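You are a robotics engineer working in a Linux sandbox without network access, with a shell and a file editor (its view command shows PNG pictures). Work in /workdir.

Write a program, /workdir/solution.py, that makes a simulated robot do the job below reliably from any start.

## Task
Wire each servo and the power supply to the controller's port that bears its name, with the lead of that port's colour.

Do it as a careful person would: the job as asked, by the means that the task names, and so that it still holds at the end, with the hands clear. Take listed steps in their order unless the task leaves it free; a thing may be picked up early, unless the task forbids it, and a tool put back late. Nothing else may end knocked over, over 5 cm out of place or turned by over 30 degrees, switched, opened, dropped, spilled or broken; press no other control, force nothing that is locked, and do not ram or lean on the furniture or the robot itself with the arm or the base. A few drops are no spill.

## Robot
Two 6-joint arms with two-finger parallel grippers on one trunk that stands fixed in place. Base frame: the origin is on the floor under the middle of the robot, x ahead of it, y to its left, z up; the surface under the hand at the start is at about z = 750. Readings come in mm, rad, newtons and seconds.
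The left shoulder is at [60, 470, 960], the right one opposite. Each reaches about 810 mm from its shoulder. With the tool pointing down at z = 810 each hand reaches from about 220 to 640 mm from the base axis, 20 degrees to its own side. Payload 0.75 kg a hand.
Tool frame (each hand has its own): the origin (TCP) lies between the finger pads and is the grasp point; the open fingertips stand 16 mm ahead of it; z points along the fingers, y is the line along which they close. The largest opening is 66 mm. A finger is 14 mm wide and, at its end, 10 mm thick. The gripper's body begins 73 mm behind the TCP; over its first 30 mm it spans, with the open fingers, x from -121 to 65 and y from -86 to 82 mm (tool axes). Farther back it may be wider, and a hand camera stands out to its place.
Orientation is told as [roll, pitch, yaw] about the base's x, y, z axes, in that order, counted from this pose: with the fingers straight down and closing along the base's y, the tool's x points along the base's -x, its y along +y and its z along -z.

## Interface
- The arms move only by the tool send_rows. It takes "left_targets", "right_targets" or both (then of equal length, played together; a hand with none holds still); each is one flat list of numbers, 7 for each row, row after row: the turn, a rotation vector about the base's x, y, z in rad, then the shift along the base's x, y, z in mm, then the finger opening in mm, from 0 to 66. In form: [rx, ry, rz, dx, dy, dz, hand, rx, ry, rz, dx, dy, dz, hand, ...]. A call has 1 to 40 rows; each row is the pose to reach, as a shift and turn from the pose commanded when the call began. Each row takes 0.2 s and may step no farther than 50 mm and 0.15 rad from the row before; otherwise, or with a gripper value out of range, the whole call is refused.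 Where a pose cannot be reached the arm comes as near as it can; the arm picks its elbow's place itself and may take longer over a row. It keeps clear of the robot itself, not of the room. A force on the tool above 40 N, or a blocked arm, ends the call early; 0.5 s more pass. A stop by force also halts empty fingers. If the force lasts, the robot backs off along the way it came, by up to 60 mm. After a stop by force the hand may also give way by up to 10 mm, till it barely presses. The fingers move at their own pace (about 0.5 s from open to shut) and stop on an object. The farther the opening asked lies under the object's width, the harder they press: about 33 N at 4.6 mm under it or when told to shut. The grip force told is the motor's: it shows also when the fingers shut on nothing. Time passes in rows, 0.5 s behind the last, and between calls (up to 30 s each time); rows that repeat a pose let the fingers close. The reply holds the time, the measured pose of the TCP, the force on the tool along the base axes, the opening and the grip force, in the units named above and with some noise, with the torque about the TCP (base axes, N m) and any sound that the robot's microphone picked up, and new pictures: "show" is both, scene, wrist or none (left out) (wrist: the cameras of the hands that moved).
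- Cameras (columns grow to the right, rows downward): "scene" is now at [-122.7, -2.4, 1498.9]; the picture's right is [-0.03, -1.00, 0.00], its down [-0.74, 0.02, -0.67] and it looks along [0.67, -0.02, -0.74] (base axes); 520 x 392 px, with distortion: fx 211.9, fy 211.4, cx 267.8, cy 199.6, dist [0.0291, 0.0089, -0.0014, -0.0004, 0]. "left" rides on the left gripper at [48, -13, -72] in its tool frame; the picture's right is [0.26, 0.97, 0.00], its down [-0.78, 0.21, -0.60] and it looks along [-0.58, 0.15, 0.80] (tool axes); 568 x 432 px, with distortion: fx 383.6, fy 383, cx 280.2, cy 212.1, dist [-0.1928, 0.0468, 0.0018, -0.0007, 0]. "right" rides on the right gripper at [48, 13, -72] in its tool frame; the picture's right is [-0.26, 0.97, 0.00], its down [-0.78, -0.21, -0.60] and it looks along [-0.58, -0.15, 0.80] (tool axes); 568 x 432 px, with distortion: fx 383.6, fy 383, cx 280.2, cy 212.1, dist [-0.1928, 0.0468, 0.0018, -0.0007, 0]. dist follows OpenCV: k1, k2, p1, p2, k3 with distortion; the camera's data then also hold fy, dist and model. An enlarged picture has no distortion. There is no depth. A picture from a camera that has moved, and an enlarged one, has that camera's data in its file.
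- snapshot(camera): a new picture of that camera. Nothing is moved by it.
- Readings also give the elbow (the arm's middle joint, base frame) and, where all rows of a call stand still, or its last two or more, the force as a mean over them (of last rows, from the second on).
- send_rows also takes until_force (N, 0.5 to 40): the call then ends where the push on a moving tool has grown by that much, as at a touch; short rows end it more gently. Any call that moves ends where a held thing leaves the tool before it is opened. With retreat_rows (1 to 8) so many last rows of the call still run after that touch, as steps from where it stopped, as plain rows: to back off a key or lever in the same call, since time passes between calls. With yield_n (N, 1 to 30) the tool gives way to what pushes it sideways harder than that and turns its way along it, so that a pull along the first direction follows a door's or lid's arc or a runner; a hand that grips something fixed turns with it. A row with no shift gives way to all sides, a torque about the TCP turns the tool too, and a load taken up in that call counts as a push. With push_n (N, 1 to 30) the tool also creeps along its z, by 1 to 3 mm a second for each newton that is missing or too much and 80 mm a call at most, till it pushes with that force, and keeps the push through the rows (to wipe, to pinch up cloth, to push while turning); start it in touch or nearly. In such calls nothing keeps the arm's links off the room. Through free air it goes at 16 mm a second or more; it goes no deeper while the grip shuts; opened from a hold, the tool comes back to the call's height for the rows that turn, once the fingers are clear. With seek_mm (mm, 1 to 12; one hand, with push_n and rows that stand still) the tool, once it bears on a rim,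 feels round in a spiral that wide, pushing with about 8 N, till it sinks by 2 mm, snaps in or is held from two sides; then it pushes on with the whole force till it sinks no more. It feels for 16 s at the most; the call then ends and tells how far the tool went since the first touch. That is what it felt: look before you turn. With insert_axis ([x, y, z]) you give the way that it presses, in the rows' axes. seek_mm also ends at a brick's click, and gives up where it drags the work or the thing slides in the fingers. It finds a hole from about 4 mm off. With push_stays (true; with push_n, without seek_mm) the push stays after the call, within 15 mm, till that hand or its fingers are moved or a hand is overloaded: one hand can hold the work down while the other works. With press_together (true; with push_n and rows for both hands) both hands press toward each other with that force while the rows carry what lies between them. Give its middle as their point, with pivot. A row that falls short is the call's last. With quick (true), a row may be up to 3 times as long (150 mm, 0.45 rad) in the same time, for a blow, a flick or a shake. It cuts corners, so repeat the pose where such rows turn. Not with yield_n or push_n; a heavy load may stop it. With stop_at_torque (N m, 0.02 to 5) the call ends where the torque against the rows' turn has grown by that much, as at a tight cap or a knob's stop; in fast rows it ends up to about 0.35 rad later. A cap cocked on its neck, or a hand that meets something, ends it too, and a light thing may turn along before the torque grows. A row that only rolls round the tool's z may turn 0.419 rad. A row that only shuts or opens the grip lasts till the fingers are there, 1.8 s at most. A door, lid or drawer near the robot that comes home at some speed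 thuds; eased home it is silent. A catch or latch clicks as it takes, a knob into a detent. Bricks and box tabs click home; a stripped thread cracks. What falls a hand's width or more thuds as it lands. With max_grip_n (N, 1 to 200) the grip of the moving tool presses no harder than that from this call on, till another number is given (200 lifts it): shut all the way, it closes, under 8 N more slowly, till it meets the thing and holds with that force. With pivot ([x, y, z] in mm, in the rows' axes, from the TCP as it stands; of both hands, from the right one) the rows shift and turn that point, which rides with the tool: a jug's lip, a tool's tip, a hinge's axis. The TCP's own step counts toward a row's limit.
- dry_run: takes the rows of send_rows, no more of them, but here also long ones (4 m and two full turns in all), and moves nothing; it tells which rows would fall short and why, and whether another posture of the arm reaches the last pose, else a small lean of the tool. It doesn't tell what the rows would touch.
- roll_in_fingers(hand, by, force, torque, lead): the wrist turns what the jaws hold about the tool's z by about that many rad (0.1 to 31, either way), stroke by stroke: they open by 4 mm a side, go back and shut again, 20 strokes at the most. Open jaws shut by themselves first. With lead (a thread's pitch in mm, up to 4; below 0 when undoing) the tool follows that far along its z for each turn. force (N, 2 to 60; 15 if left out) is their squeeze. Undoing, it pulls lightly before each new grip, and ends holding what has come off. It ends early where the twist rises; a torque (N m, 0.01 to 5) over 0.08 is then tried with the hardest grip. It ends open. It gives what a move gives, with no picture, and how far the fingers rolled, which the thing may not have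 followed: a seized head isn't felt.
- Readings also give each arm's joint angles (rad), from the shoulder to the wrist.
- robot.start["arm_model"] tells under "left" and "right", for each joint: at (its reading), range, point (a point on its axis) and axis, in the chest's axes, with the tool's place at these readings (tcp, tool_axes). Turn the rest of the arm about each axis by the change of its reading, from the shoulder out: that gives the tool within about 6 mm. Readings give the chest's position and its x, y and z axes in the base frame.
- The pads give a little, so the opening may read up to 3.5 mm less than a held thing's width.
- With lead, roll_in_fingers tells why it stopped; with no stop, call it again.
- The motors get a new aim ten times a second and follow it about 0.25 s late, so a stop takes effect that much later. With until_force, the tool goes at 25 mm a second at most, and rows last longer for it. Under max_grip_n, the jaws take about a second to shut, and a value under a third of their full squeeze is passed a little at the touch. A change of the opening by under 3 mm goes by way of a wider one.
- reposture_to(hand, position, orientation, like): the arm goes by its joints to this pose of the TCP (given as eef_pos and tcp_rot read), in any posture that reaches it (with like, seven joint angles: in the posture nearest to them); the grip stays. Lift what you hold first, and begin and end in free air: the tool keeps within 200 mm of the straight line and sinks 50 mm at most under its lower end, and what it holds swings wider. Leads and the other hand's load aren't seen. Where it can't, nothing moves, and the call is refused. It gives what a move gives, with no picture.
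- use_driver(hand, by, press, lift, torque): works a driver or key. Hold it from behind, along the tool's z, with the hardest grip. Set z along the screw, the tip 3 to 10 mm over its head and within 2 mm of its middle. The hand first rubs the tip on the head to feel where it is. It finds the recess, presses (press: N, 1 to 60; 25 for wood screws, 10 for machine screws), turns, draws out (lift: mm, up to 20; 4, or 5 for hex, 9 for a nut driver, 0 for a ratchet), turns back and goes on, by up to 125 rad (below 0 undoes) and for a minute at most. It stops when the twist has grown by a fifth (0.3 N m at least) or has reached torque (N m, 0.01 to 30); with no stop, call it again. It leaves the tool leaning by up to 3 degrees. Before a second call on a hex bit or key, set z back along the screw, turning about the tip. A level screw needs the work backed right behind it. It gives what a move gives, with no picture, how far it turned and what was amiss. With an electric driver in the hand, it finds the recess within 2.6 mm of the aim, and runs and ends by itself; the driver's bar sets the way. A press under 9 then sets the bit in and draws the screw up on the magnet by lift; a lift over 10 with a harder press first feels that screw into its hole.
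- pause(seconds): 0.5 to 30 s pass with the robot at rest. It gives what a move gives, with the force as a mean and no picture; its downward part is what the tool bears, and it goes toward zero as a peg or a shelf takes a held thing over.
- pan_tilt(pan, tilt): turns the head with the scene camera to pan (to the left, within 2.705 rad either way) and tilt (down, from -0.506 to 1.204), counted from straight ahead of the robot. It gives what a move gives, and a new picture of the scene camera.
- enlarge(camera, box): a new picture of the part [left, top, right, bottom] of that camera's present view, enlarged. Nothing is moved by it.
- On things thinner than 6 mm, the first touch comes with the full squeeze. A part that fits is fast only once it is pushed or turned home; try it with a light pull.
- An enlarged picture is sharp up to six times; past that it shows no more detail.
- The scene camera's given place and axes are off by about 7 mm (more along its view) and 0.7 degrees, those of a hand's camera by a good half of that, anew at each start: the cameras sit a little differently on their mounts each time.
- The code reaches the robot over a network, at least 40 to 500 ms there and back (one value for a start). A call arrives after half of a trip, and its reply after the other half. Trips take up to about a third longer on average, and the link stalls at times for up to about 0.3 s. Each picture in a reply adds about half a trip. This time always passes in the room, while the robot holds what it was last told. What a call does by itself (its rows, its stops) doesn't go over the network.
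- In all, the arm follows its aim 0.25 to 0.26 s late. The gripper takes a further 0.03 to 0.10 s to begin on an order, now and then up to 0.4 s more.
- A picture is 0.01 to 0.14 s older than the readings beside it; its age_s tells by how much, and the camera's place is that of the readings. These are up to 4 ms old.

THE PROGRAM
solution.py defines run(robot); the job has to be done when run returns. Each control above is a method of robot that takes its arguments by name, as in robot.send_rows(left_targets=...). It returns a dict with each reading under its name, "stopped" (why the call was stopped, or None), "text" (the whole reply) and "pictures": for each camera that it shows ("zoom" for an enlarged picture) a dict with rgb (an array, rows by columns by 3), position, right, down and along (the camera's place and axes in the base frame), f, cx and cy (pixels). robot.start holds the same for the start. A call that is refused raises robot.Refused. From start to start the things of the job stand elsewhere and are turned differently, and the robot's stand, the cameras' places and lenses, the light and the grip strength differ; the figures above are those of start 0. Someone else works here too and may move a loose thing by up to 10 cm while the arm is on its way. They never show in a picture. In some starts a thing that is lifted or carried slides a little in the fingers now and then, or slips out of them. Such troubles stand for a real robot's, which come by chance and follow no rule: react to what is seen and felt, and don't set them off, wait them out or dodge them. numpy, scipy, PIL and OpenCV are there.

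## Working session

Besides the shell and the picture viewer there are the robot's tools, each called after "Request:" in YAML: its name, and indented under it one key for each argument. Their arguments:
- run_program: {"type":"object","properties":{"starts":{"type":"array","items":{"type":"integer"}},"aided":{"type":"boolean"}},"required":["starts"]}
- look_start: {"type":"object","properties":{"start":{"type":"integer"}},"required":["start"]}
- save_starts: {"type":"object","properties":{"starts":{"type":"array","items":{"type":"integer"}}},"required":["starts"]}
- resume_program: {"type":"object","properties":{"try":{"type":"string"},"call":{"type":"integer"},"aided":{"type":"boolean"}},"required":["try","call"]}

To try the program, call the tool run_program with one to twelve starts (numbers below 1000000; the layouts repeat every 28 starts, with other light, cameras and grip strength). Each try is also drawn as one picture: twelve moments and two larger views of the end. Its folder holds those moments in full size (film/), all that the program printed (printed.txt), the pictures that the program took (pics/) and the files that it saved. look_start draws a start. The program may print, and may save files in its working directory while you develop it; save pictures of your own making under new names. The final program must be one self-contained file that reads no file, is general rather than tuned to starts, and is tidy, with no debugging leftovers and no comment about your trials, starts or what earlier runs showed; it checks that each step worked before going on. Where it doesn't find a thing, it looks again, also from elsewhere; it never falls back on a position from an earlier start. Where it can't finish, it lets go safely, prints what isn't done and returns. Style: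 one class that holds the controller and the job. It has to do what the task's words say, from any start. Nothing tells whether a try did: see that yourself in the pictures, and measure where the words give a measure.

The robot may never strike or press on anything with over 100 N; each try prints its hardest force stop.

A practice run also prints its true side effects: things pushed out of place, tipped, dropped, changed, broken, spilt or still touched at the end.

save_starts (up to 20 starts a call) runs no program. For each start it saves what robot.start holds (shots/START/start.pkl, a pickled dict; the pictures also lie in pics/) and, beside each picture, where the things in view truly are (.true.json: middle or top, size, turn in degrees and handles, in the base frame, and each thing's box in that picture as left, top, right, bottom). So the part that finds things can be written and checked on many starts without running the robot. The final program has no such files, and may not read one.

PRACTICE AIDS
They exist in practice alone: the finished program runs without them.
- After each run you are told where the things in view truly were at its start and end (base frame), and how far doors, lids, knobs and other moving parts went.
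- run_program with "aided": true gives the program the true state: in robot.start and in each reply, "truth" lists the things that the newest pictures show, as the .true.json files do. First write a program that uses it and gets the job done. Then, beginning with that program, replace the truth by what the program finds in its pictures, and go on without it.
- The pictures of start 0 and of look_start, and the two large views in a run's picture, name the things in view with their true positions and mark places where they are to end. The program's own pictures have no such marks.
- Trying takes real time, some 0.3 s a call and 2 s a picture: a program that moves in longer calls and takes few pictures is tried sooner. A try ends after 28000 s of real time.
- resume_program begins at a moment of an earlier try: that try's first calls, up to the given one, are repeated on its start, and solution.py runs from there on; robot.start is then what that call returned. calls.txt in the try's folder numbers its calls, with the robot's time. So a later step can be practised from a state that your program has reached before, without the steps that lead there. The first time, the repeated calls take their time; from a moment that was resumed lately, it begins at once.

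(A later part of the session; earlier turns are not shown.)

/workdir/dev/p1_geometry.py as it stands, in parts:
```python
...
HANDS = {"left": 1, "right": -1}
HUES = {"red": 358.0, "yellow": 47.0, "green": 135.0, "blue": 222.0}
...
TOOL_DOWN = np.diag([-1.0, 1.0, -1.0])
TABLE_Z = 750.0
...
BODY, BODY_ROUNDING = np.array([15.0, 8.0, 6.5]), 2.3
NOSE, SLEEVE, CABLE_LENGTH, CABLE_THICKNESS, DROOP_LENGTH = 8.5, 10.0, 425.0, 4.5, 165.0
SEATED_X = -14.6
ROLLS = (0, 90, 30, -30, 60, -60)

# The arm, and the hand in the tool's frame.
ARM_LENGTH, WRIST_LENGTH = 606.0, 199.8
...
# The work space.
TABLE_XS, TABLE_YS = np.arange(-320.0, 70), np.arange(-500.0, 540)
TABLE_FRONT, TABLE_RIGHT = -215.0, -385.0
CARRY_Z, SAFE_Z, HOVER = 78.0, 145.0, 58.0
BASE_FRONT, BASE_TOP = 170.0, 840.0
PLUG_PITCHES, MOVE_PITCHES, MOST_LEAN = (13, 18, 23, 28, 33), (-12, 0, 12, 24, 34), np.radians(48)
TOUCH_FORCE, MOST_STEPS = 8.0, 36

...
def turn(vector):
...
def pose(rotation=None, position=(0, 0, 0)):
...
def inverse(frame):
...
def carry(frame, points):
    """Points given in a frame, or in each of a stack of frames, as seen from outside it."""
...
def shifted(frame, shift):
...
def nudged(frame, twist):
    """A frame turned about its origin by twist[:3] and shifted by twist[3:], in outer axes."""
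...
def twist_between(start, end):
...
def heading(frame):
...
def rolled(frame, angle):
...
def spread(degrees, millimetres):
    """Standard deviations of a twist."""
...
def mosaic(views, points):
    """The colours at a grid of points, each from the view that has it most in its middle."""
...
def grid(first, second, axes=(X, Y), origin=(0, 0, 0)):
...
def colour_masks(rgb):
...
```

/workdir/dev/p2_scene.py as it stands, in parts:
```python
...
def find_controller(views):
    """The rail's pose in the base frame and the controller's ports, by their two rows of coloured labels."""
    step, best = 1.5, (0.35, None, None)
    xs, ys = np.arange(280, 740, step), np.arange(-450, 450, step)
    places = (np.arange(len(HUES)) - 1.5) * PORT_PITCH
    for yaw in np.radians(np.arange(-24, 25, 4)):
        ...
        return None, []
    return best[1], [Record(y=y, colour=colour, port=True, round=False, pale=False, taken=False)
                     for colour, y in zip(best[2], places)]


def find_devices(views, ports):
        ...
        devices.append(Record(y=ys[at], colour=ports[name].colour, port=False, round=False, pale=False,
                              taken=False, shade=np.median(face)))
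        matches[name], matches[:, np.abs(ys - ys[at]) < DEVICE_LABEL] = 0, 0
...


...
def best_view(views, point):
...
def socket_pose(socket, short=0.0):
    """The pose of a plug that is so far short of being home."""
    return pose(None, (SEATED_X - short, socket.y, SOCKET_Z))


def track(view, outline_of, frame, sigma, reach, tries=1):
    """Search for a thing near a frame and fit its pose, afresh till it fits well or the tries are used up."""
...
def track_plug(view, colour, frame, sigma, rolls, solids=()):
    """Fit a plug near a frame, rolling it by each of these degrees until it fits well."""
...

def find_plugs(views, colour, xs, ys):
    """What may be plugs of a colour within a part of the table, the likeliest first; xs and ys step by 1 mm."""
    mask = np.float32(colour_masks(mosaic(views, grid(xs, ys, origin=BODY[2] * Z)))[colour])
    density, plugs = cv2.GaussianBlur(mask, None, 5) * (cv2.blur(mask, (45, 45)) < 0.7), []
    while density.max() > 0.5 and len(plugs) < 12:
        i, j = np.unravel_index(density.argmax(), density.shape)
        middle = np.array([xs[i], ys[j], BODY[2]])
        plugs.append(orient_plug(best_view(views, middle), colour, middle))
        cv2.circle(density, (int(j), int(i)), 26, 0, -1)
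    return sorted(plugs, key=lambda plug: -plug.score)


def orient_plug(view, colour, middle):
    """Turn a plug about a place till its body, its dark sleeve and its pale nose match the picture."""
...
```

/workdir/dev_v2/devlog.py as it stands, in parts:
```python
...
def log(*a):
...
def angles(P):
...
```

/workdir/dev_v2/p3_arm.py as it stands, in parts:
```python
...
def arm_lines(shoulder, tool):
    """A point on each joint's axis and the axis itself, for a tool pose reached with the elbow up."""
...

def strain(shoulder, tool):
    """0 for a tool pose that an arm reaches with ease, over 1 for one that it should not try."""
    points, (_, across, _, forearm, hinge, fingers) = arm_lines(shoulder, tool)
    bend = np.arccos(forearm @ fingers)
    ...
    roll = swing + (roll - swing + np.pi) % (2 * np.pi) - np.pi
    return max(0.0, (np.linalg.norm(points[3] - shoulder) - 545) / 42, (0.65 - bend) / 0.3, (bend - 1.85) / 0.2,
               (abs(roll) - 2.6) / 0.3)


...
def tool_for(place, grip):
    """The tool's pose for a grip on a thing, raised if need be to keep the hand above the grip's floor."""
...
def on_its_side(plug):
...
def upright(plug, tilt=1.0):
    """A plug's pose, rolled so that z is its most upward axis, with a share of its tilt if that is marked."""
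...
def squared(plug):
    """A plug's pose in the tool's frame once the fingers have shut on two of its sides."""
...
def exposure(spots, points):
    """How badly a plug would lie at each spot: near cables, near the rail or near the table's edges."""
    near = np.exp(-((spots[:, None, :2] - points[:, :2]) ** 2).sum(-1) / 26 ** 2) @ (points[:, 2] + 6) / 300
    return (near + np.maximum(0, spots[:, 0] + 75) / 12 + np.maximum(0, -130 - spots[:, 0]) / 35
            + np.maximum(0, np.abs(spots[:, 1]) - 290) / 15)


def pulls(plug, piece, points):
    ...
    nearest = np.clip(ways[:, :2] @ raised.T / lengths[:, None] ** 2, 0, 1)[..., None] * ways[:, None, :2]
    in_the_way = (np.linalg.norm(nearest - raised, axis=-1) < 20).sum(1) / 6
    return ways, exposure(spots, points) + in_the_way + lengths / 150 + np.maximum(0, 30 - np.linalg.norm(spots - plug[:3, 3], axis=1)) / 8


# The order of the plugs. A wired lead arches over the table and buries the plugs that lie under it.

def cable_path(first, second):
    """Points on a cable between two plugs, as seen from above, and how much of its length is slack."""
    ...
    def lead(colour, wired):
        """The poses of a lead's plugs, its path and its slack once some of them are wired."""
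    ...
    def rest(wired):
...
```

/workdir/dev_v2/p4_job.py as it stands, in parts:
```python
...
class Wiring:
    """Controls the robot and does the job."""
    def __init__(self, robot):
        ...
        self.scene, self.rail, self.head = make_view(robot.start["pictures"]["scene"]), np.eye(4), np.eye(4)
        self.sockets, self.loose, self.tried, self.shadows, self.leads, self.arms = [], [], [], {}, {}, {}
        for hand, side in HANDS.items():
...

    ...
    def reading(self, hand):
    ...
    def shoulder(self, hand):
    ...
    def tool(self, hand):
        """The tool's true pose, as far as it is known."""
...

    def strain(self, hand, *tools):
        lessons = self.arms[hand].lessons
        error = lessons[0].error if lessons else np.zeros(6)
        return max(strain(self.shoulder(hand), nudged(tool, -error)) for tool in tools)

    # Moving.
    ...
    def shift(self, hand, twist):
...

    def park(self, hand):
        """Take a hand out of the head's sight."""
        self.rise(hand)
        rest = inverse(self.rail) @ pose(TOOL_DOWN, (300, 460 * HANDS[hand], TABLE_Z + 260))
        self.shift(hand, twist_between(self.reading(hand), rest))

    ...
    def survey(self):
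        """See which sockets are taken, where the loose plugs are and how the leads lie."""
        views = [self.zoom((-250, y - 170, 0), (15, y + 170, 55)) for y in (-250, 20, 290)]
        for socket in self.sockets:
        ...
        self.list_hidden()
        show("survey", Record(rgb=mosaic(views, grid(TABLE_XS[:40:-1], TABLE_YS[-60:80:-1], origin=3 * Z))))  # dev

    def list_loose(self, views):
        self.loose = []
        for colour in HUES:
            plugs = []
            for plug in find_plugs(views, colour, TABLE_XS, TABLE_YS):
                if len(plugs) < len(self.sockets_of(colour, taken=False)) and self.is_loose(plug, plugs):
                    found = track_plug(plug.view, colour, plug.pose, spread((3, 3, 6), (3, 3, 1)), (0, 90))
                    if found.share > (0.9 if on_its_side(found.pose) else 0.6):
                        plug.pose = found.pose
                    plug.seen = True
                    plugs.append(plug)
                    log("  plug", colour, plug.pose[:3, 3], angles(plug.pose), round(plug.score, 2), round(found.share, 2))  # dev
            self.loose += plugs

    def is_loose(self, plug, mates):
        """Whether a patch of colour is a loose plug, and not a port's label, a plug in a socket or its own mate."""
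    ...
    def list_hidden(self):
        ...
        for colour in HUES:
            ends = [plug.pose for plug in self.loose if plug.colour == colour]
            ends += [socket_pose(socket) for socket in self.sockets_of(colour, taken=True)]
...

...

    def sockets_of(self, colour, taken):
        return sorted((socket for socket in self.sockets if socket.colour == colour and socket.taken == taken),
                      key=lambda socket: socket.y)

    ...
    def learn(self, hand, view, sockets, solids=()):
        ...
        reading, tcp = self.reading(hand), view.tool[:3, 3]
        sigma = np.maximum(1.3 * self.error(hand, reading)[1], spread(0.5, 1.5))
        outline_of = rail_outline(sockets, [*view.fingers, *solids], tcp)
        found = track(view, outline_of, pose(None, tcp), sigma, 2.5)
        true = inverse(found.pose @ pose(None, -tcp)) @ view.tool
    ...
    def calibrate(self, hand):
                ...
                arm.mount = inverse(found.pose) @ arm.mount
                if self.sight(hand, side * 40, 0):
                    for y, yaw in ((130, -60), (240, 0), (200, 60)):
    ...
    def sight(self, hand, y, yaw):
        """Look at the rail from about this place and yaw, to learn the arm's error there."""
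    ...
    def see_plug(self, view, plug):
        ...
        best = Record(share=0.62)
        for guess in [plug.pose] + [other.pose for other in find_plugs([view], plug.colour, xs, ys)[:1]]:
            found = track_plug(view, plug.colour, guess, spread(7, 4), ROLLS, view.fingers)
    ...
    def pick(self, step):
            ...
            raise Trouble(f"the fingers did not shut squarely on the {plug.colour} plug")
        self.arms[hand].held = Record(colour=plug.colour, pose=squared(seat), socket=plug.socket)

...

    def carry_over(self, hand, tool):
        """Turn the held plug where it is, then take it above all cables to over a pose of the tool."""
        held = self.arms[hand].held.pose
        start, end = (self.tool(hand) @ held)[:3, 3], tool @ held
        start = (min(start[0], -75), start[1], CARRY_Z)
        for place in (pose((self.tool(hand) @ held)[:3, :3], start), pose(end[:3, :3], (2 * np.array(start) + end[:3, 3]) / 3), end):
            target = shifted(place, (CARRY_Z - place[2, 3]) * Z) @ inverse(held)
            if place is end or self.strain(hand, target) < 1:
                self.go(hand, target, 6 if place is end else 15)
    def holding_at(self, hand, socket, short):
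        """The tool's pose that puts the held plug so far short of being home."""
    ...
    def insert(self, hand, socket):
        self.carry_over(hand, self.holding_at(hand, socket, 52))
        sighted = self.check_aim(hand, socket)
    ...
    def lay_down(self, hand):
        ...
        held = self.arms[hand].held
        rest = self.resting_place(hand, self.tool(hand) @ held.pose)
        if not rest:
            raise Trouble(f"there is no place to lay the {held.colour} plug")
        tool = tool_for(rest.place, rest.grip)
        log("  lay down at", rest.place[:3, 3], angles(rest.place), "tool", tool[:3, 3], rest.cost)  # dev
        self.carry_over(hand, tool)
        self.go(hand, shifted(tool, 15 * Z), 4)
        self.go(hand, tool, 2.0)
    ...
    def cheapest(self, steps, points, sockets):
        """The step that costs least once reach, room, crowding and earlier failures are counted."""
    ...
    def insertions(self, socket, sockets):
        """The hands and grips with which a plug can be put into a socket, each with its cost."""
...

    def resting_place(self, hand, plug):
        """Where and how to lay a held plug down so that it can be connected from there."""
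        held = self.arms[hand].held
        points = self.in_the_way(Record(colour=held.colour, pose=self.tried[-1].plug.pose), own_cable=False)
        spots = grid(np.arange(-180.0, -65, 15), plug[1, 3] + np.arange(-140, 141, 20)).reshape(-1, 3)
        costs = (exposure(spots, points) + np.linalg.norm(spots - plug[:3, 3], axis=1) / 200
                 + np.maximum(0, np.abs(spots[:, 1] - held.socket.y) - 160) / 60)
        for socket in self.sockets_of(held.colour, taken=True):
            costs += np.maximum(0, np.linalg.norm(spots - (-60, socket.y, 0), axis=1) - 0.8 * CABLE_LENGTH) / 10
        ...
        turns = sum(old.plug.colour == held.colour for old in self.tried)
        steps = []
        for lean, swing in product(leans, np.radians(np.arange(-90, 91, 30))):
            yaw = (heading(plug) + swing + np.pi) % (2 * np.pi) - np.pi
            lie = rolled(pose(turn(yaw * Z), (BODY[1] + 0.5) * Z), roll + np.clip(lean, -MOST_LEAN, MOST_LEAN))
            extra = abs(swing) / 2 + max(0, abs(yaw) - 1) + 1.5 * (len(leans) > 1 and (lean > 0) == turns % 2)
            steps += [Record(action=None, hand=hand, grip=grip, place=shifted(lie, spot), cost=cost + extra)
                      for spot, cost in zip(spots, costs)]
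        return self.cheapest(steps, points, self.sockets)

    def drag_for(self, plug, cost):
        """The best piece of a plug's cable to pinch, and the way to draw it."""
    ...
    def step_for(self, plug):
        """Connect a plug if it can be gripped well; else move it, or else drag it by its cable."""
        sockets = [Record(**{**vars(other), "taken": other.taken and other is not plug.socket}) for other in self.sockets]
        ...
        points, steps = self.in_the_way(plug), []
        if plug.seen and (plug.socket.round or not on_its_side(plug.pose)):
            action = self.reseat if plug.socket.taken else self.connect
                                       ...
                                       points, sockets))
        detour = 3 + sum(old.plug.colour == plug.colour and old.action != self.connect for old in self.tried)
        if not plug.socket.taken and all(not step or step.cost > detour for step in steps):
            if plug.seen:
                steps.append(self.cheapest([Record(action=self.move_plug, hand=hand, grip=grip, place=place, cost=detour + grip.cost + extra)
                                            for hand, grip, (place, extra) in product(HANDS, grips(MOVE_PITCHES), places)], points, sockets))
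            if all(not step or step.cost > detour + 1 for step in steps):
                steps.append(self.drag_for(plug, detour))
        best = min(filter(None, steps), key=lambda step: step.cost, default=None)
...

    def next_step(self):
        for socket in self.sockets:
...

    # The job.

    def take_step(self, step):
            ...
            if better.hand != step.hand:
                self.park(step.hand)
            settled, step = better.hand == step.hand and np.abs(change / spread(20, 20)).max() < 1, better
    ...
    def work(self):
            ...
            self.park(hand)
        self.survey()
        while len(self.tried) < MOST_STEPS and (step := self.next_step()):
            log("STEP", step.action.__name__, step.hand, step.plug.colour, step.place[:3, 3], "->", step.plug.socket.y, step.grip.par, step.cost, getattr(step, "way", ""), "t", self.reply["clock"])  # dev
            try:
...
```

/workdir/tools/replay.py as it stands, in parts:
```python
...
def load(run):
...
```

```bash
cd /workdir && python3 - <<'E'
def sub(p,*pairs):
    s=open(p).read()
    for a,b in pairs:
        assert s.count(a)==1,(p,a,s.count(a)); s=s.replace(a,b)
    open(p,'w').write(s)
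sub('dev/p1_geometry.py',
 ('np.arange(-500.0, 540)','np.arange(-500.0, 960)'),
 ('SEATED_X = -14.6\n','SEATED_X = -14.6\nLEAD_LENGTH = CABLE_LENGTH + 2 * (BODY[0] + SLEEVE)\n'),
 ('CARRY_Z, SAFE_Z, HOVER = 78.0, 145.0, 58.0\n','''LANES, TRAIL = (-160.0, -115.0, -70.0), 400.0
CARRY_Z, SAFE_Z, HOVER = 78.0, 145.0, 58.0
RESTS = {"left": (260, 800, TABLE_Z + 260), "right": (300, -460, TABLE_Z + 260)}
'''),
 ('(-12, 0, 12, 24, 34)','(-12, 0, 11, 22, 33)'),
 ('TOUCH_FORCE, MOST_STEPS = 8.0, 36','TOUCH_FORCE, MOST_STEPS = 8.0, 40'))
sub('dev/p2_scene.py',
 ('SOCKET_Z))\n\n\ndef track(','SOCKET_Z))\n\n\ndef track('),
 ('''def find_plugs(views, colour, xs, ys):
    """What may be plugs of a colour within a part of the table, the likeliest first; xs and ys step by 1 mm."""
    mask = np.float32(colour_masks(mosaic(views, grid(xs, ys, origin=BODY[2] * Z)))[colour])
    density, plugs = cv2.GaussianBlur(mask, None, 5) * (cv2.blur(mask, (45, 45)) < 0.7), []
    while density.max() > 0.5 and len(plugs) < 12:
        i, j = np.unravel_index(density.argmax(), density.shape)
        middle = np.array([xs[i], ys[j], BODY[2]])
        plugs.append(orient_plug(best_view(views, middle), colour, middle))
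        cv2.circle(density, (int(j), int(i)), 26, 0, -1)
''','''def find_plugs(views, colours, xs, ys):
    """What may be plugs of some colours within a part of the table, the likeliest first; xs and ys step by 1 mm."""
    masks, plugs = colour_masks(mosaic(views, grid(xs, ys, origin=BODY[2] * Z))), []
    for colour in colours:
        mask = np.float32(masks[colour])
        density = cv2.GaussianBlur(mask, None, 5) * (cv2.blur(mask, (45, 45)) < 0.7)
        for _ in range(12):
            i, j = np.unravel_index(density.argmax(), density.shape)
            if density[i, j] > 0.5:
                middle = np.array([xs[i], ys[j], BODY[2]])
                plugs.append(orient_plug(best_view(views, middle), colour, middle))
                cv2.circle(density, (int(j), int(i)), 26, 0, -1)
'''),
 ('port=True, round=False, pale=False, taken=False)','port=True, round=False, pale=False, taken=False, short=None)'),
 ('taken=False, shade=','taken=False, short=None, shade='))
s=open('dev/p3_arm.py').read(); s=s[:s.index('\n\n# The order of the plugs.')]; open('dev/p3_arm.py','w').write(s)
sub('dev/p3_arm.py',
 ('''def strain(shoulder, tool):''','''def stretch(shoulder, tool):
    """Up to 0 while an arm is well bent, 1 where it is nearly straight."""
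    return (np.linalg.norm(tool[:3, 3] - WRIST_LENGTH * tool[:3, 2] - shoulder, axis=-1) - 545) / 42


def strain(shoulder, tool):'''),
 ('points, (_, across, _, forearm, hinge, fingers) = arm_lines(shoulder, tool)','_, across, _, forearm, hinge, fingers = arm_lines(shoulder, tool)[1]'),
 ('''max(0.0, (np.linalg.norm(points[3] - shoulder) - 545) / 42, (0.65 - bend) / 0.3, (bend - 1.85) / 0.2,
               (abs(roll) - 2.6) / 0.3)''','max(0.0, stretch(shoulder, tool), (0.65 - bend) / 0.3, (bend - 1.85) / 0.2, (abs(roll) - 2.6) / 0.3)'),
 ('''    return (near + np.maximum(0, spots[:, 0] + 75) / 12 + np.maximum(0, -130 - spots[:, 0]) / 35
            + np.maximum(0, np.abs(spots[:, 1]) - 290) / 15)''',
  '''    return (near + np.interp(spots[:, 0], (-300, TABLE_FRONT + 45, -130, -75, 100), (25, 1, 0, 0, 15))
            + np.maximum(0, TABLE_RIGHT + 95 - spots[:, 1]) / 15)'''),
 ('< 20).sum(1) / 6','< 20).sum(1) / 2'))
sub('dev/p4_job.py',
 ('self.sockets, self.loose, self.tried, self.shadows, self.leads, self.arms = [], [], [], {}, {}, {}',
  'self.sockets, self.loose, self.tried = [], [], []\n        self.shadows, self.leads, self.berths, self.arms = {}, {}, {}, {}'),
 ('''    def strain(self, hand, *tools):
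        lessons = self.arms[hand].lessons
        error = lessons[0].error if lessons else np.zeros(6)
        return max(strain(self.shoulder(hand), nudged(tool, -error)) for tool in tools)
''','''    def as_read(self, hand, tool):
        """Roughly what a hand reads at a true pose."""
        lessons = self.arms[hand].lessons
        return nudged(tool, -lessons[0].error) if lessons else tool

    def strain(self, hand, *tools):
        return max(strain(self.shoulder(hand), self.as_read(hand, tool)) for tool in tools)
'''),
 ('''    def park(self, hand):''','''    def rest(self, hand):'''),
 ('''        rest = inverse(self.rail) @ pose(TOOL_DOWN, (300, 460 * HANDS[hand], TABLE_Z + 260))
        self.shift(hand, twist_between(self.reading(hand), rest))''',
  '''        self.shift(hand, twist_between(self.reading(hand), inverse(self.rail) @ pose(TOOL_DOWN, RESTS[hand])))'''),
 ('for y in (-250, 20, 290)]','for y in range(-250, 900, 270)]'),
 ('TABLE_YS[-60:80:-1]','TABLE_YS[:80:-1]'),
 ('''        for colour in HUES:
            plugs = []
            for plug in find_plugs(views, colour, TABLE_XS, TABLE_YS):
                if len(plugs) < len(self.sockets_of(colour, taken=False)) and self.is_loose(plug, plugs):
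                    found = track_plug(plug.view, colour, plug.pose, spread((3, 3, 6), (3, 3, 1)), (0, 90))
                    if found.share > (0.9 if on_its_side(found.pose) else 0.6):
                        plug.pose = found.pose
                    plug.seen = True
                    plugs.append(plug)
                    log("  plug", colour, plug.pose[:3, 3], angles(plug.pose), round(plug.score, 2), round(found.share, 2))  # dev
            self.loose += plugs
''','''        for plug in find_plugs(views, HUES, TABLE_XS, TABLE_YS):
            mates = self.plugs_of(plug.colour)
            if len(mates) < len(self.sockets_of(plug.colour, taken=False)) and self.is_loose(plug, mates):
                found = track_plug(plug.view, plug.colour, plug.pose, spread((3, 3, 6), (3, 3, 1)), (0, 90))
                if found.share > (0.9 if on_its_side(found.pose) else 0.6):
                    plug.pose = found.pose
                self.loose.append(Record(colour=plug.colour, pose=plug.pose, seen=True))
                log("  plug", plug.colour, plug.pose[:3, 3], angles(plug.pose), round(plug.score, 2), round(found.share, 2))  # dev
'''),
 ('ends = [plug.pose for plug in self.loose if plug.colour == colour]','ends = [plug.pose for plug in self.plugs_of(colour)]'),
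 ('''    def sockets_of(self, colour, taken):
''','''    def plugs_of(self, colour):
        """The loose plugs of a lead, from right to left."""
        return sorted((plug for plug in self.loose if plug.colour == colour), key=lambda plug: plug.pose[1, 3])

    def sockets_of(self, colour, taken):
        """The taken or the free sockets of a lead, from right to left."""
'''),
 ('sigma = np.maximum(1.3 * self.error(hand, reading)[1], spread(0.5, 1.5))','sigma = np.clip(1.3 * self.error(hand, reading)[1], spread(0.5, 1.5), spread(3, (12, 12, 6)))'),
 ('pose(None, tcp), sigma, 2.5)','pose(None, tcp), sigma, 2.5, tries=3)'),
 ('if self.sight(hand, side * 40, 0):','if self.sight(hand, stand[1, 3] - side * 60, 0):'),
 ('find_plugs([view], plug.colour, xs, ys)','find_plugs([view], [plug.colour], xs, ys)'),
 ('pose=squared(seat), socket=plug.socket)','pose=squared(seat), socket=plug.socket, berth=plug.berth)'),
 ('''    def carry_over(self, hand, tool):
        """Turn the held plug where it is, then take it above all cables to over a pose of the tool."""
        held = self.arms[hand].held.pose
        start, end = (self.tool(hand) @ held)[:3, 3], tool @ held
        start = (min(start[0], -75), start[1], CARRY_Z)
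        for place in (pose((self.tool(hand) @ held)[:3, :3], start), pose(end[:3, :3], (2 * np.array(start) + end[:3, 3]) / 3), end):
            target = shifted(place, (CARRY_Z - place[2, 3]) * Z) @ inverse(held)
''','''    def carry_over(self, hand, tool, height):
        """Take the held plug at a height to over a pose of the tool, turning it on the first part of the way."""
        held = self.arms[hand].held.pose
        start, end = self.tool(hand) @ held, tool @ held
        for place in (shifted(start, min(0, -75 - start[0, 3]) * X), shifted(end, (start[1, 3] - end[1, 3]) * 2 / 3 * Y), end):
            target = shifted(place, (height - place[2, 3]) * Z) @ inverse(held)
'''),
 ('self.carry_over(hand, self.holding_at(hand, socket, 52))','self.carry_over(hand, self.holding_at(hand, socket, 52), CARRY_Z)'),
 ('        self.carry_over(hand, tool)\n','        self.carry_over(hand, tool, CARRY_Z if any(socket.taken for socket in self.sockets) else CARRY_Z / 2)\n'),
 ('''    def resting_place(self, hand, plug):
        """Where and how to lay a held plug down so that it can be connected from there."""
''','''    def remoteness(self, held, lie, spots, insertions):
        """How far a plug that lies at each spot is from its berth, or from the reach of a hand that can connect it."""
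        if held.berth is not None:
            return np.abs(spots - held.berth[:3, 3]) @ (1 / 10, 1 / 60, 0) + 2 * abs(heading(lie) - heading(held.berth))
        costs = [cost + 2 * np.maximum(0, stretch(self.shoulder(hand) - spots, self.as_read(hand, upright(lie) @ grip.pose)))
                 for hand, grip, cost in insertions if grip.cost < 0.8]
        return np.min(costs or 0, axis=0) + max(0, abs(heading(lie)) - 1)

    def resting_place(self, hand, plug):
        """Where and how to lay a held plug down: in its berth if it has one, else where it can be connected from."""
'''),
 ('''        spots = grid(np.arange(-180.0, -65, 15), plug[1, 3] + np.arange(-140, 141, 20)).reshape(-1, 3)
        costs = (exposure(spots, points) + np.linalg.norm(spots - plug[:3, 3], axis=1) / 200
                 + np.maximum(0, np.abs(spots[:, 1] - held.socket.y) - 160) / 60)
''','''        spots = grid(np.arange(-175.0, -65, 15), np.arange(TABLE_RIGHT + 60, TABLE_YS[-1] - 40, 15)).reshape(-1, 3)
        costs = exposure(spots, points) + np.linalg.norm(spots - plug[:3, 3], axis=1) / 200
'''),
 ('''        steps = []
        for lean, swing in product(leans, np.radians(np.arange(-90, 91, 30))):
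            yaw = (heading(plug) + swing + np.pi) % (2 * np.pi) - np.pi
            lie = rolled(pose(turn(yaw * Z), (BODY[1] + 0.5) * Z), roll + np.clip(lean, -MOST_LEAN, MOST_LEAN))
            extra = abs(swing) / 2 + max(0, abs(yaw) - 1) + 1.5 * (len(leans) > 1 and (lean > 0) == turns % 2)
            steps += [Record(action=None, hand=hand, grip=grip, place=shifted(lie, spot), cost=cost + extra)
                      for spot, cost in zip(spots, costs)]
''','''        steps, insertions = [], list(self.insertions(held.socket, self.sockets))
        for lean, swing in product(leans, np.radians(np.arange(-90, 91, 15))):
            lie = rolled(pose(turn((heading(plug) + swing) * Z), (BODY[1] + 0.5) * Z), roll + np.clip(lean, -MOST_LEAN, MOST_LEAN))
            extra = abs(swing) / 2 + swing ** 2 / 2 + 1.5 * (len(leans) > 1 and (lean > 0) == turns % 2)
            steps += [Record(action=None, hand=hand, grip=grip, place=shifted(lie, spot), cost=cost + extra)
                      for spot, cost in zip(spots, costs + self.remoteness(held, lie, spots, insertions))]
'''),
 ('''        """Connect a plug if it can be gripped well; else move it, or else drag it by its cable."""''',
  '''        """Connect a plug that has no berth if it can be gripped well; else move it, or else drag it by its cable."""'''),
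 ('if plug.seen and (plug.socket.round or','if plug.berth is None and plug.seen and (plug.socket.round or'),
 ('''        detour = 3 + sum(old.plug.colour == plug.colour and old.action != self.connect for old in self.tried)
''','''        detour = 3 + sum(old.plug.socket is plug.socket and old.plug.berth is None and old.action != self.connect for old in self.tried)
        goal = socket_pose(plug.socket) if plug.berth is None else plug.berth
'''),
 ('''                steps.append(self.cheapest([Record(action=self.move_plug, hand=hand, grip=grip, place=place, cost=detour + grip.cost + extra)
''','''                steps.append(self.cheapest([Record(action=self.move_plug, hand=hand, grip=grip, place=place,
                                                   cost=detour + grip.cost + extra + min(1, self.strain(hand, goal @ grip.settled) / 2))
'''),
 ('step.cost > detour + 1 for step in steps','step.cost > detour + 2 for step in steps'),
 ('self.drag_for(plug, detour)','self.drag_for(plug, detour + 0.5)'),
)
s=open('dev/p4_job.py').read()
a,b=s.index('    def next_step(self):'),s.index('    # The job.')
s=s[:a]+'''    def order(self):
        """The leads that are still to be wired, from right to left, each with the place of its right socket."""
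        starts = {socket.colour: socket.y for socket in sorted(self.sockets, key=lambda socket: -socket.y)}
        return sorted((y, colour) for colour, y in starts.items() if self.sockets_of(colour, taken=False))

    def assign_berths(self):
        """Give each lead but the first a lane on the left in which it waits, clear of the lead before it."""
        order = self.order()
        ends = [(self.plugs_of(colour)[-1].pose[0, 3] if self.plugs_of(colour) else 0, colour, before)
                for (before, _), (_, colour) in zip(order, order[1:])]
        for lane, (_, colour, before) in zip(LANES, sorted(ends)):
            self.berths[colour] = pose(turn(np.pi / 2 * Z), (lane, before + TRAIL + LEAD_LENGTH + 100, BODY[2]))

    def agenda(self):
        """Groups of plugs to see to, the most urgent first: those that have come loose, then lead after lead
        the left plugs of the later leads that lie in its way, its right plug and its left plug."""
        yield [Record(colour=socket.colour, pose=socket_pose(socket, socket.short), seen=True, socket=socket, berth=None)
               for socket in self.sockets if socket.taken and socket.short > (2.5 if self.loose else 1.0)
               and sum(old.action == self.reseat and old.plug.socket is socket for old in self.tried) < 3]
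        order = sorted(self.order(), key=lambda lead: sum(old.failed and old.plug.colour == lead[1] for old in self.tried) // 6)
        for rank, (y, colour) in enumerate(order):
            later = [self.plugs_of(other) for _, other in order[rank + 1:] if other in self.berths
                     and sum(old.plug.colour == other and old.plug.berth is not None for old in self.tried) < 5]
            yield [Record(**vars(plugs[1]), socket=self.sockets_of(plugs[1].colour, taken=False)[1], berth=self.berths[plugs[1].colour])
                   for plugs in later if len(plugs) == 2 and plugs[0].pose[1, 3] < y + TRAIL - 30]
            for plug, socket in zip(self.plugs_of(colour), self.sockets_of(colour, taken=False)):
                yield [Record(**vars(plug), socket=socket, berth=None)]

    def next_step(self):
        for plugs in self.agenda():
            if step := min(filter(None, map(self.step_for, plugs)), key=lambda step: step.cost, default=None):
                return step
        return None

'''+s[b:]
s=s.replace('self.park(','self.rest(').replace('''        self.survey()
        while len''','''        self.survey()
        self.assign_berths()
        while len''')
s=s.replace('rest = self.resting_place','spot = self.resting_place').replace('if not rest:','if not spot:').replace('tool_for(rest.place, rest.grip)','tool_for(spot.place, spot.grip)').replace('rest.place[:3, 3], angles(rest.place), "tool", tool[:3, 3], rest.cost','spot.place[:3, 3], angles(spot.place), "tool", tool[:3, 3], spot.cost')
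open('dev/p4_job.py','w').write(s)
E
python3 tools/build.py; cat tools/order28.py | head -30
```

```text
1451 lines
"""Offline: draws the predicted order on some layouts, from true plug poses."""
from common import *
import devlog; devlog.log=lambda *a:None
from p4_job import *
def mk(y,c,port,pale=False): return Record(y=y,colour=c,port=port,round=c=='red',pale=pale,taken=False,short=None)
for n in [int(a) for a in sys.argv[1:]] or range(28):
    st=pickle.load(open(f'/workdir/shots/{n}/start.pkl','rb'))
    T=json.load(open(f'/workdir/shots/{n}/pics/000_scene.true.json'))['things']
    r,_=find_controller([make_view(st['pictures']['scene'])]); fx=min((423.6,473.6,523.6),key=lambda x:abs(x-r[0,3])); fy=min((-90,-40,10,60,110),key=lambda y:abs(y-r[1,3]))
    S=[mk(63,'green',1),mk(21,'red',1),mk(-21,'yellow',1),mk(-63,'blue',1),mk(275.6,'red',0,True),mk(165.6,'blue',0),mk(-175.2,'green',0),mk(-279.6,'yellow',0)]
    L=[Record(colour=t['name'].split()[0],pose=pose(turn(np.radians(t['yaw']+90)*Z),np.array(t['centre'])-(fx,fy,749.5))) for t in T if t['name'].endswith(' plug')]
    leads={}
    for c in HUES:
        P=sorted([p for p in L if p.colour==c],key=lambda p:p.pose[1,3]); SS=sorted([s for s in S if s.colour==c],key=lambda s:s.y)
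        for p,s in zip(P,SS): p.socket=s
        leads[c]=cable_path(P[0].pose,P[1].pose)[0]
    out=[];t0=time.time()
    while L:
        o=outlook(L,S,leads); p=L.pop(int(np.argmin(o))); p.socket.taken=True
        if not out: out.append('%.1f (%.1fs)'%(min(o),time.time()-t0))
        m=[q for q in L if q.colour==p.colour]
        if m: m[0].pose=towed(m[0].pose,p.socket)
        leads[p.colour]=cable_path(*([q.pose for q in m]+[socket_pose(s) for s in S if s.taken and s.colour==p.colour]))[0]
        out.append(p.colour[0]+('P' if p.socket.port else 'D')+'(%d,%d)'%tuple(p.pose[:2,3]))
    print(n,*out)
```

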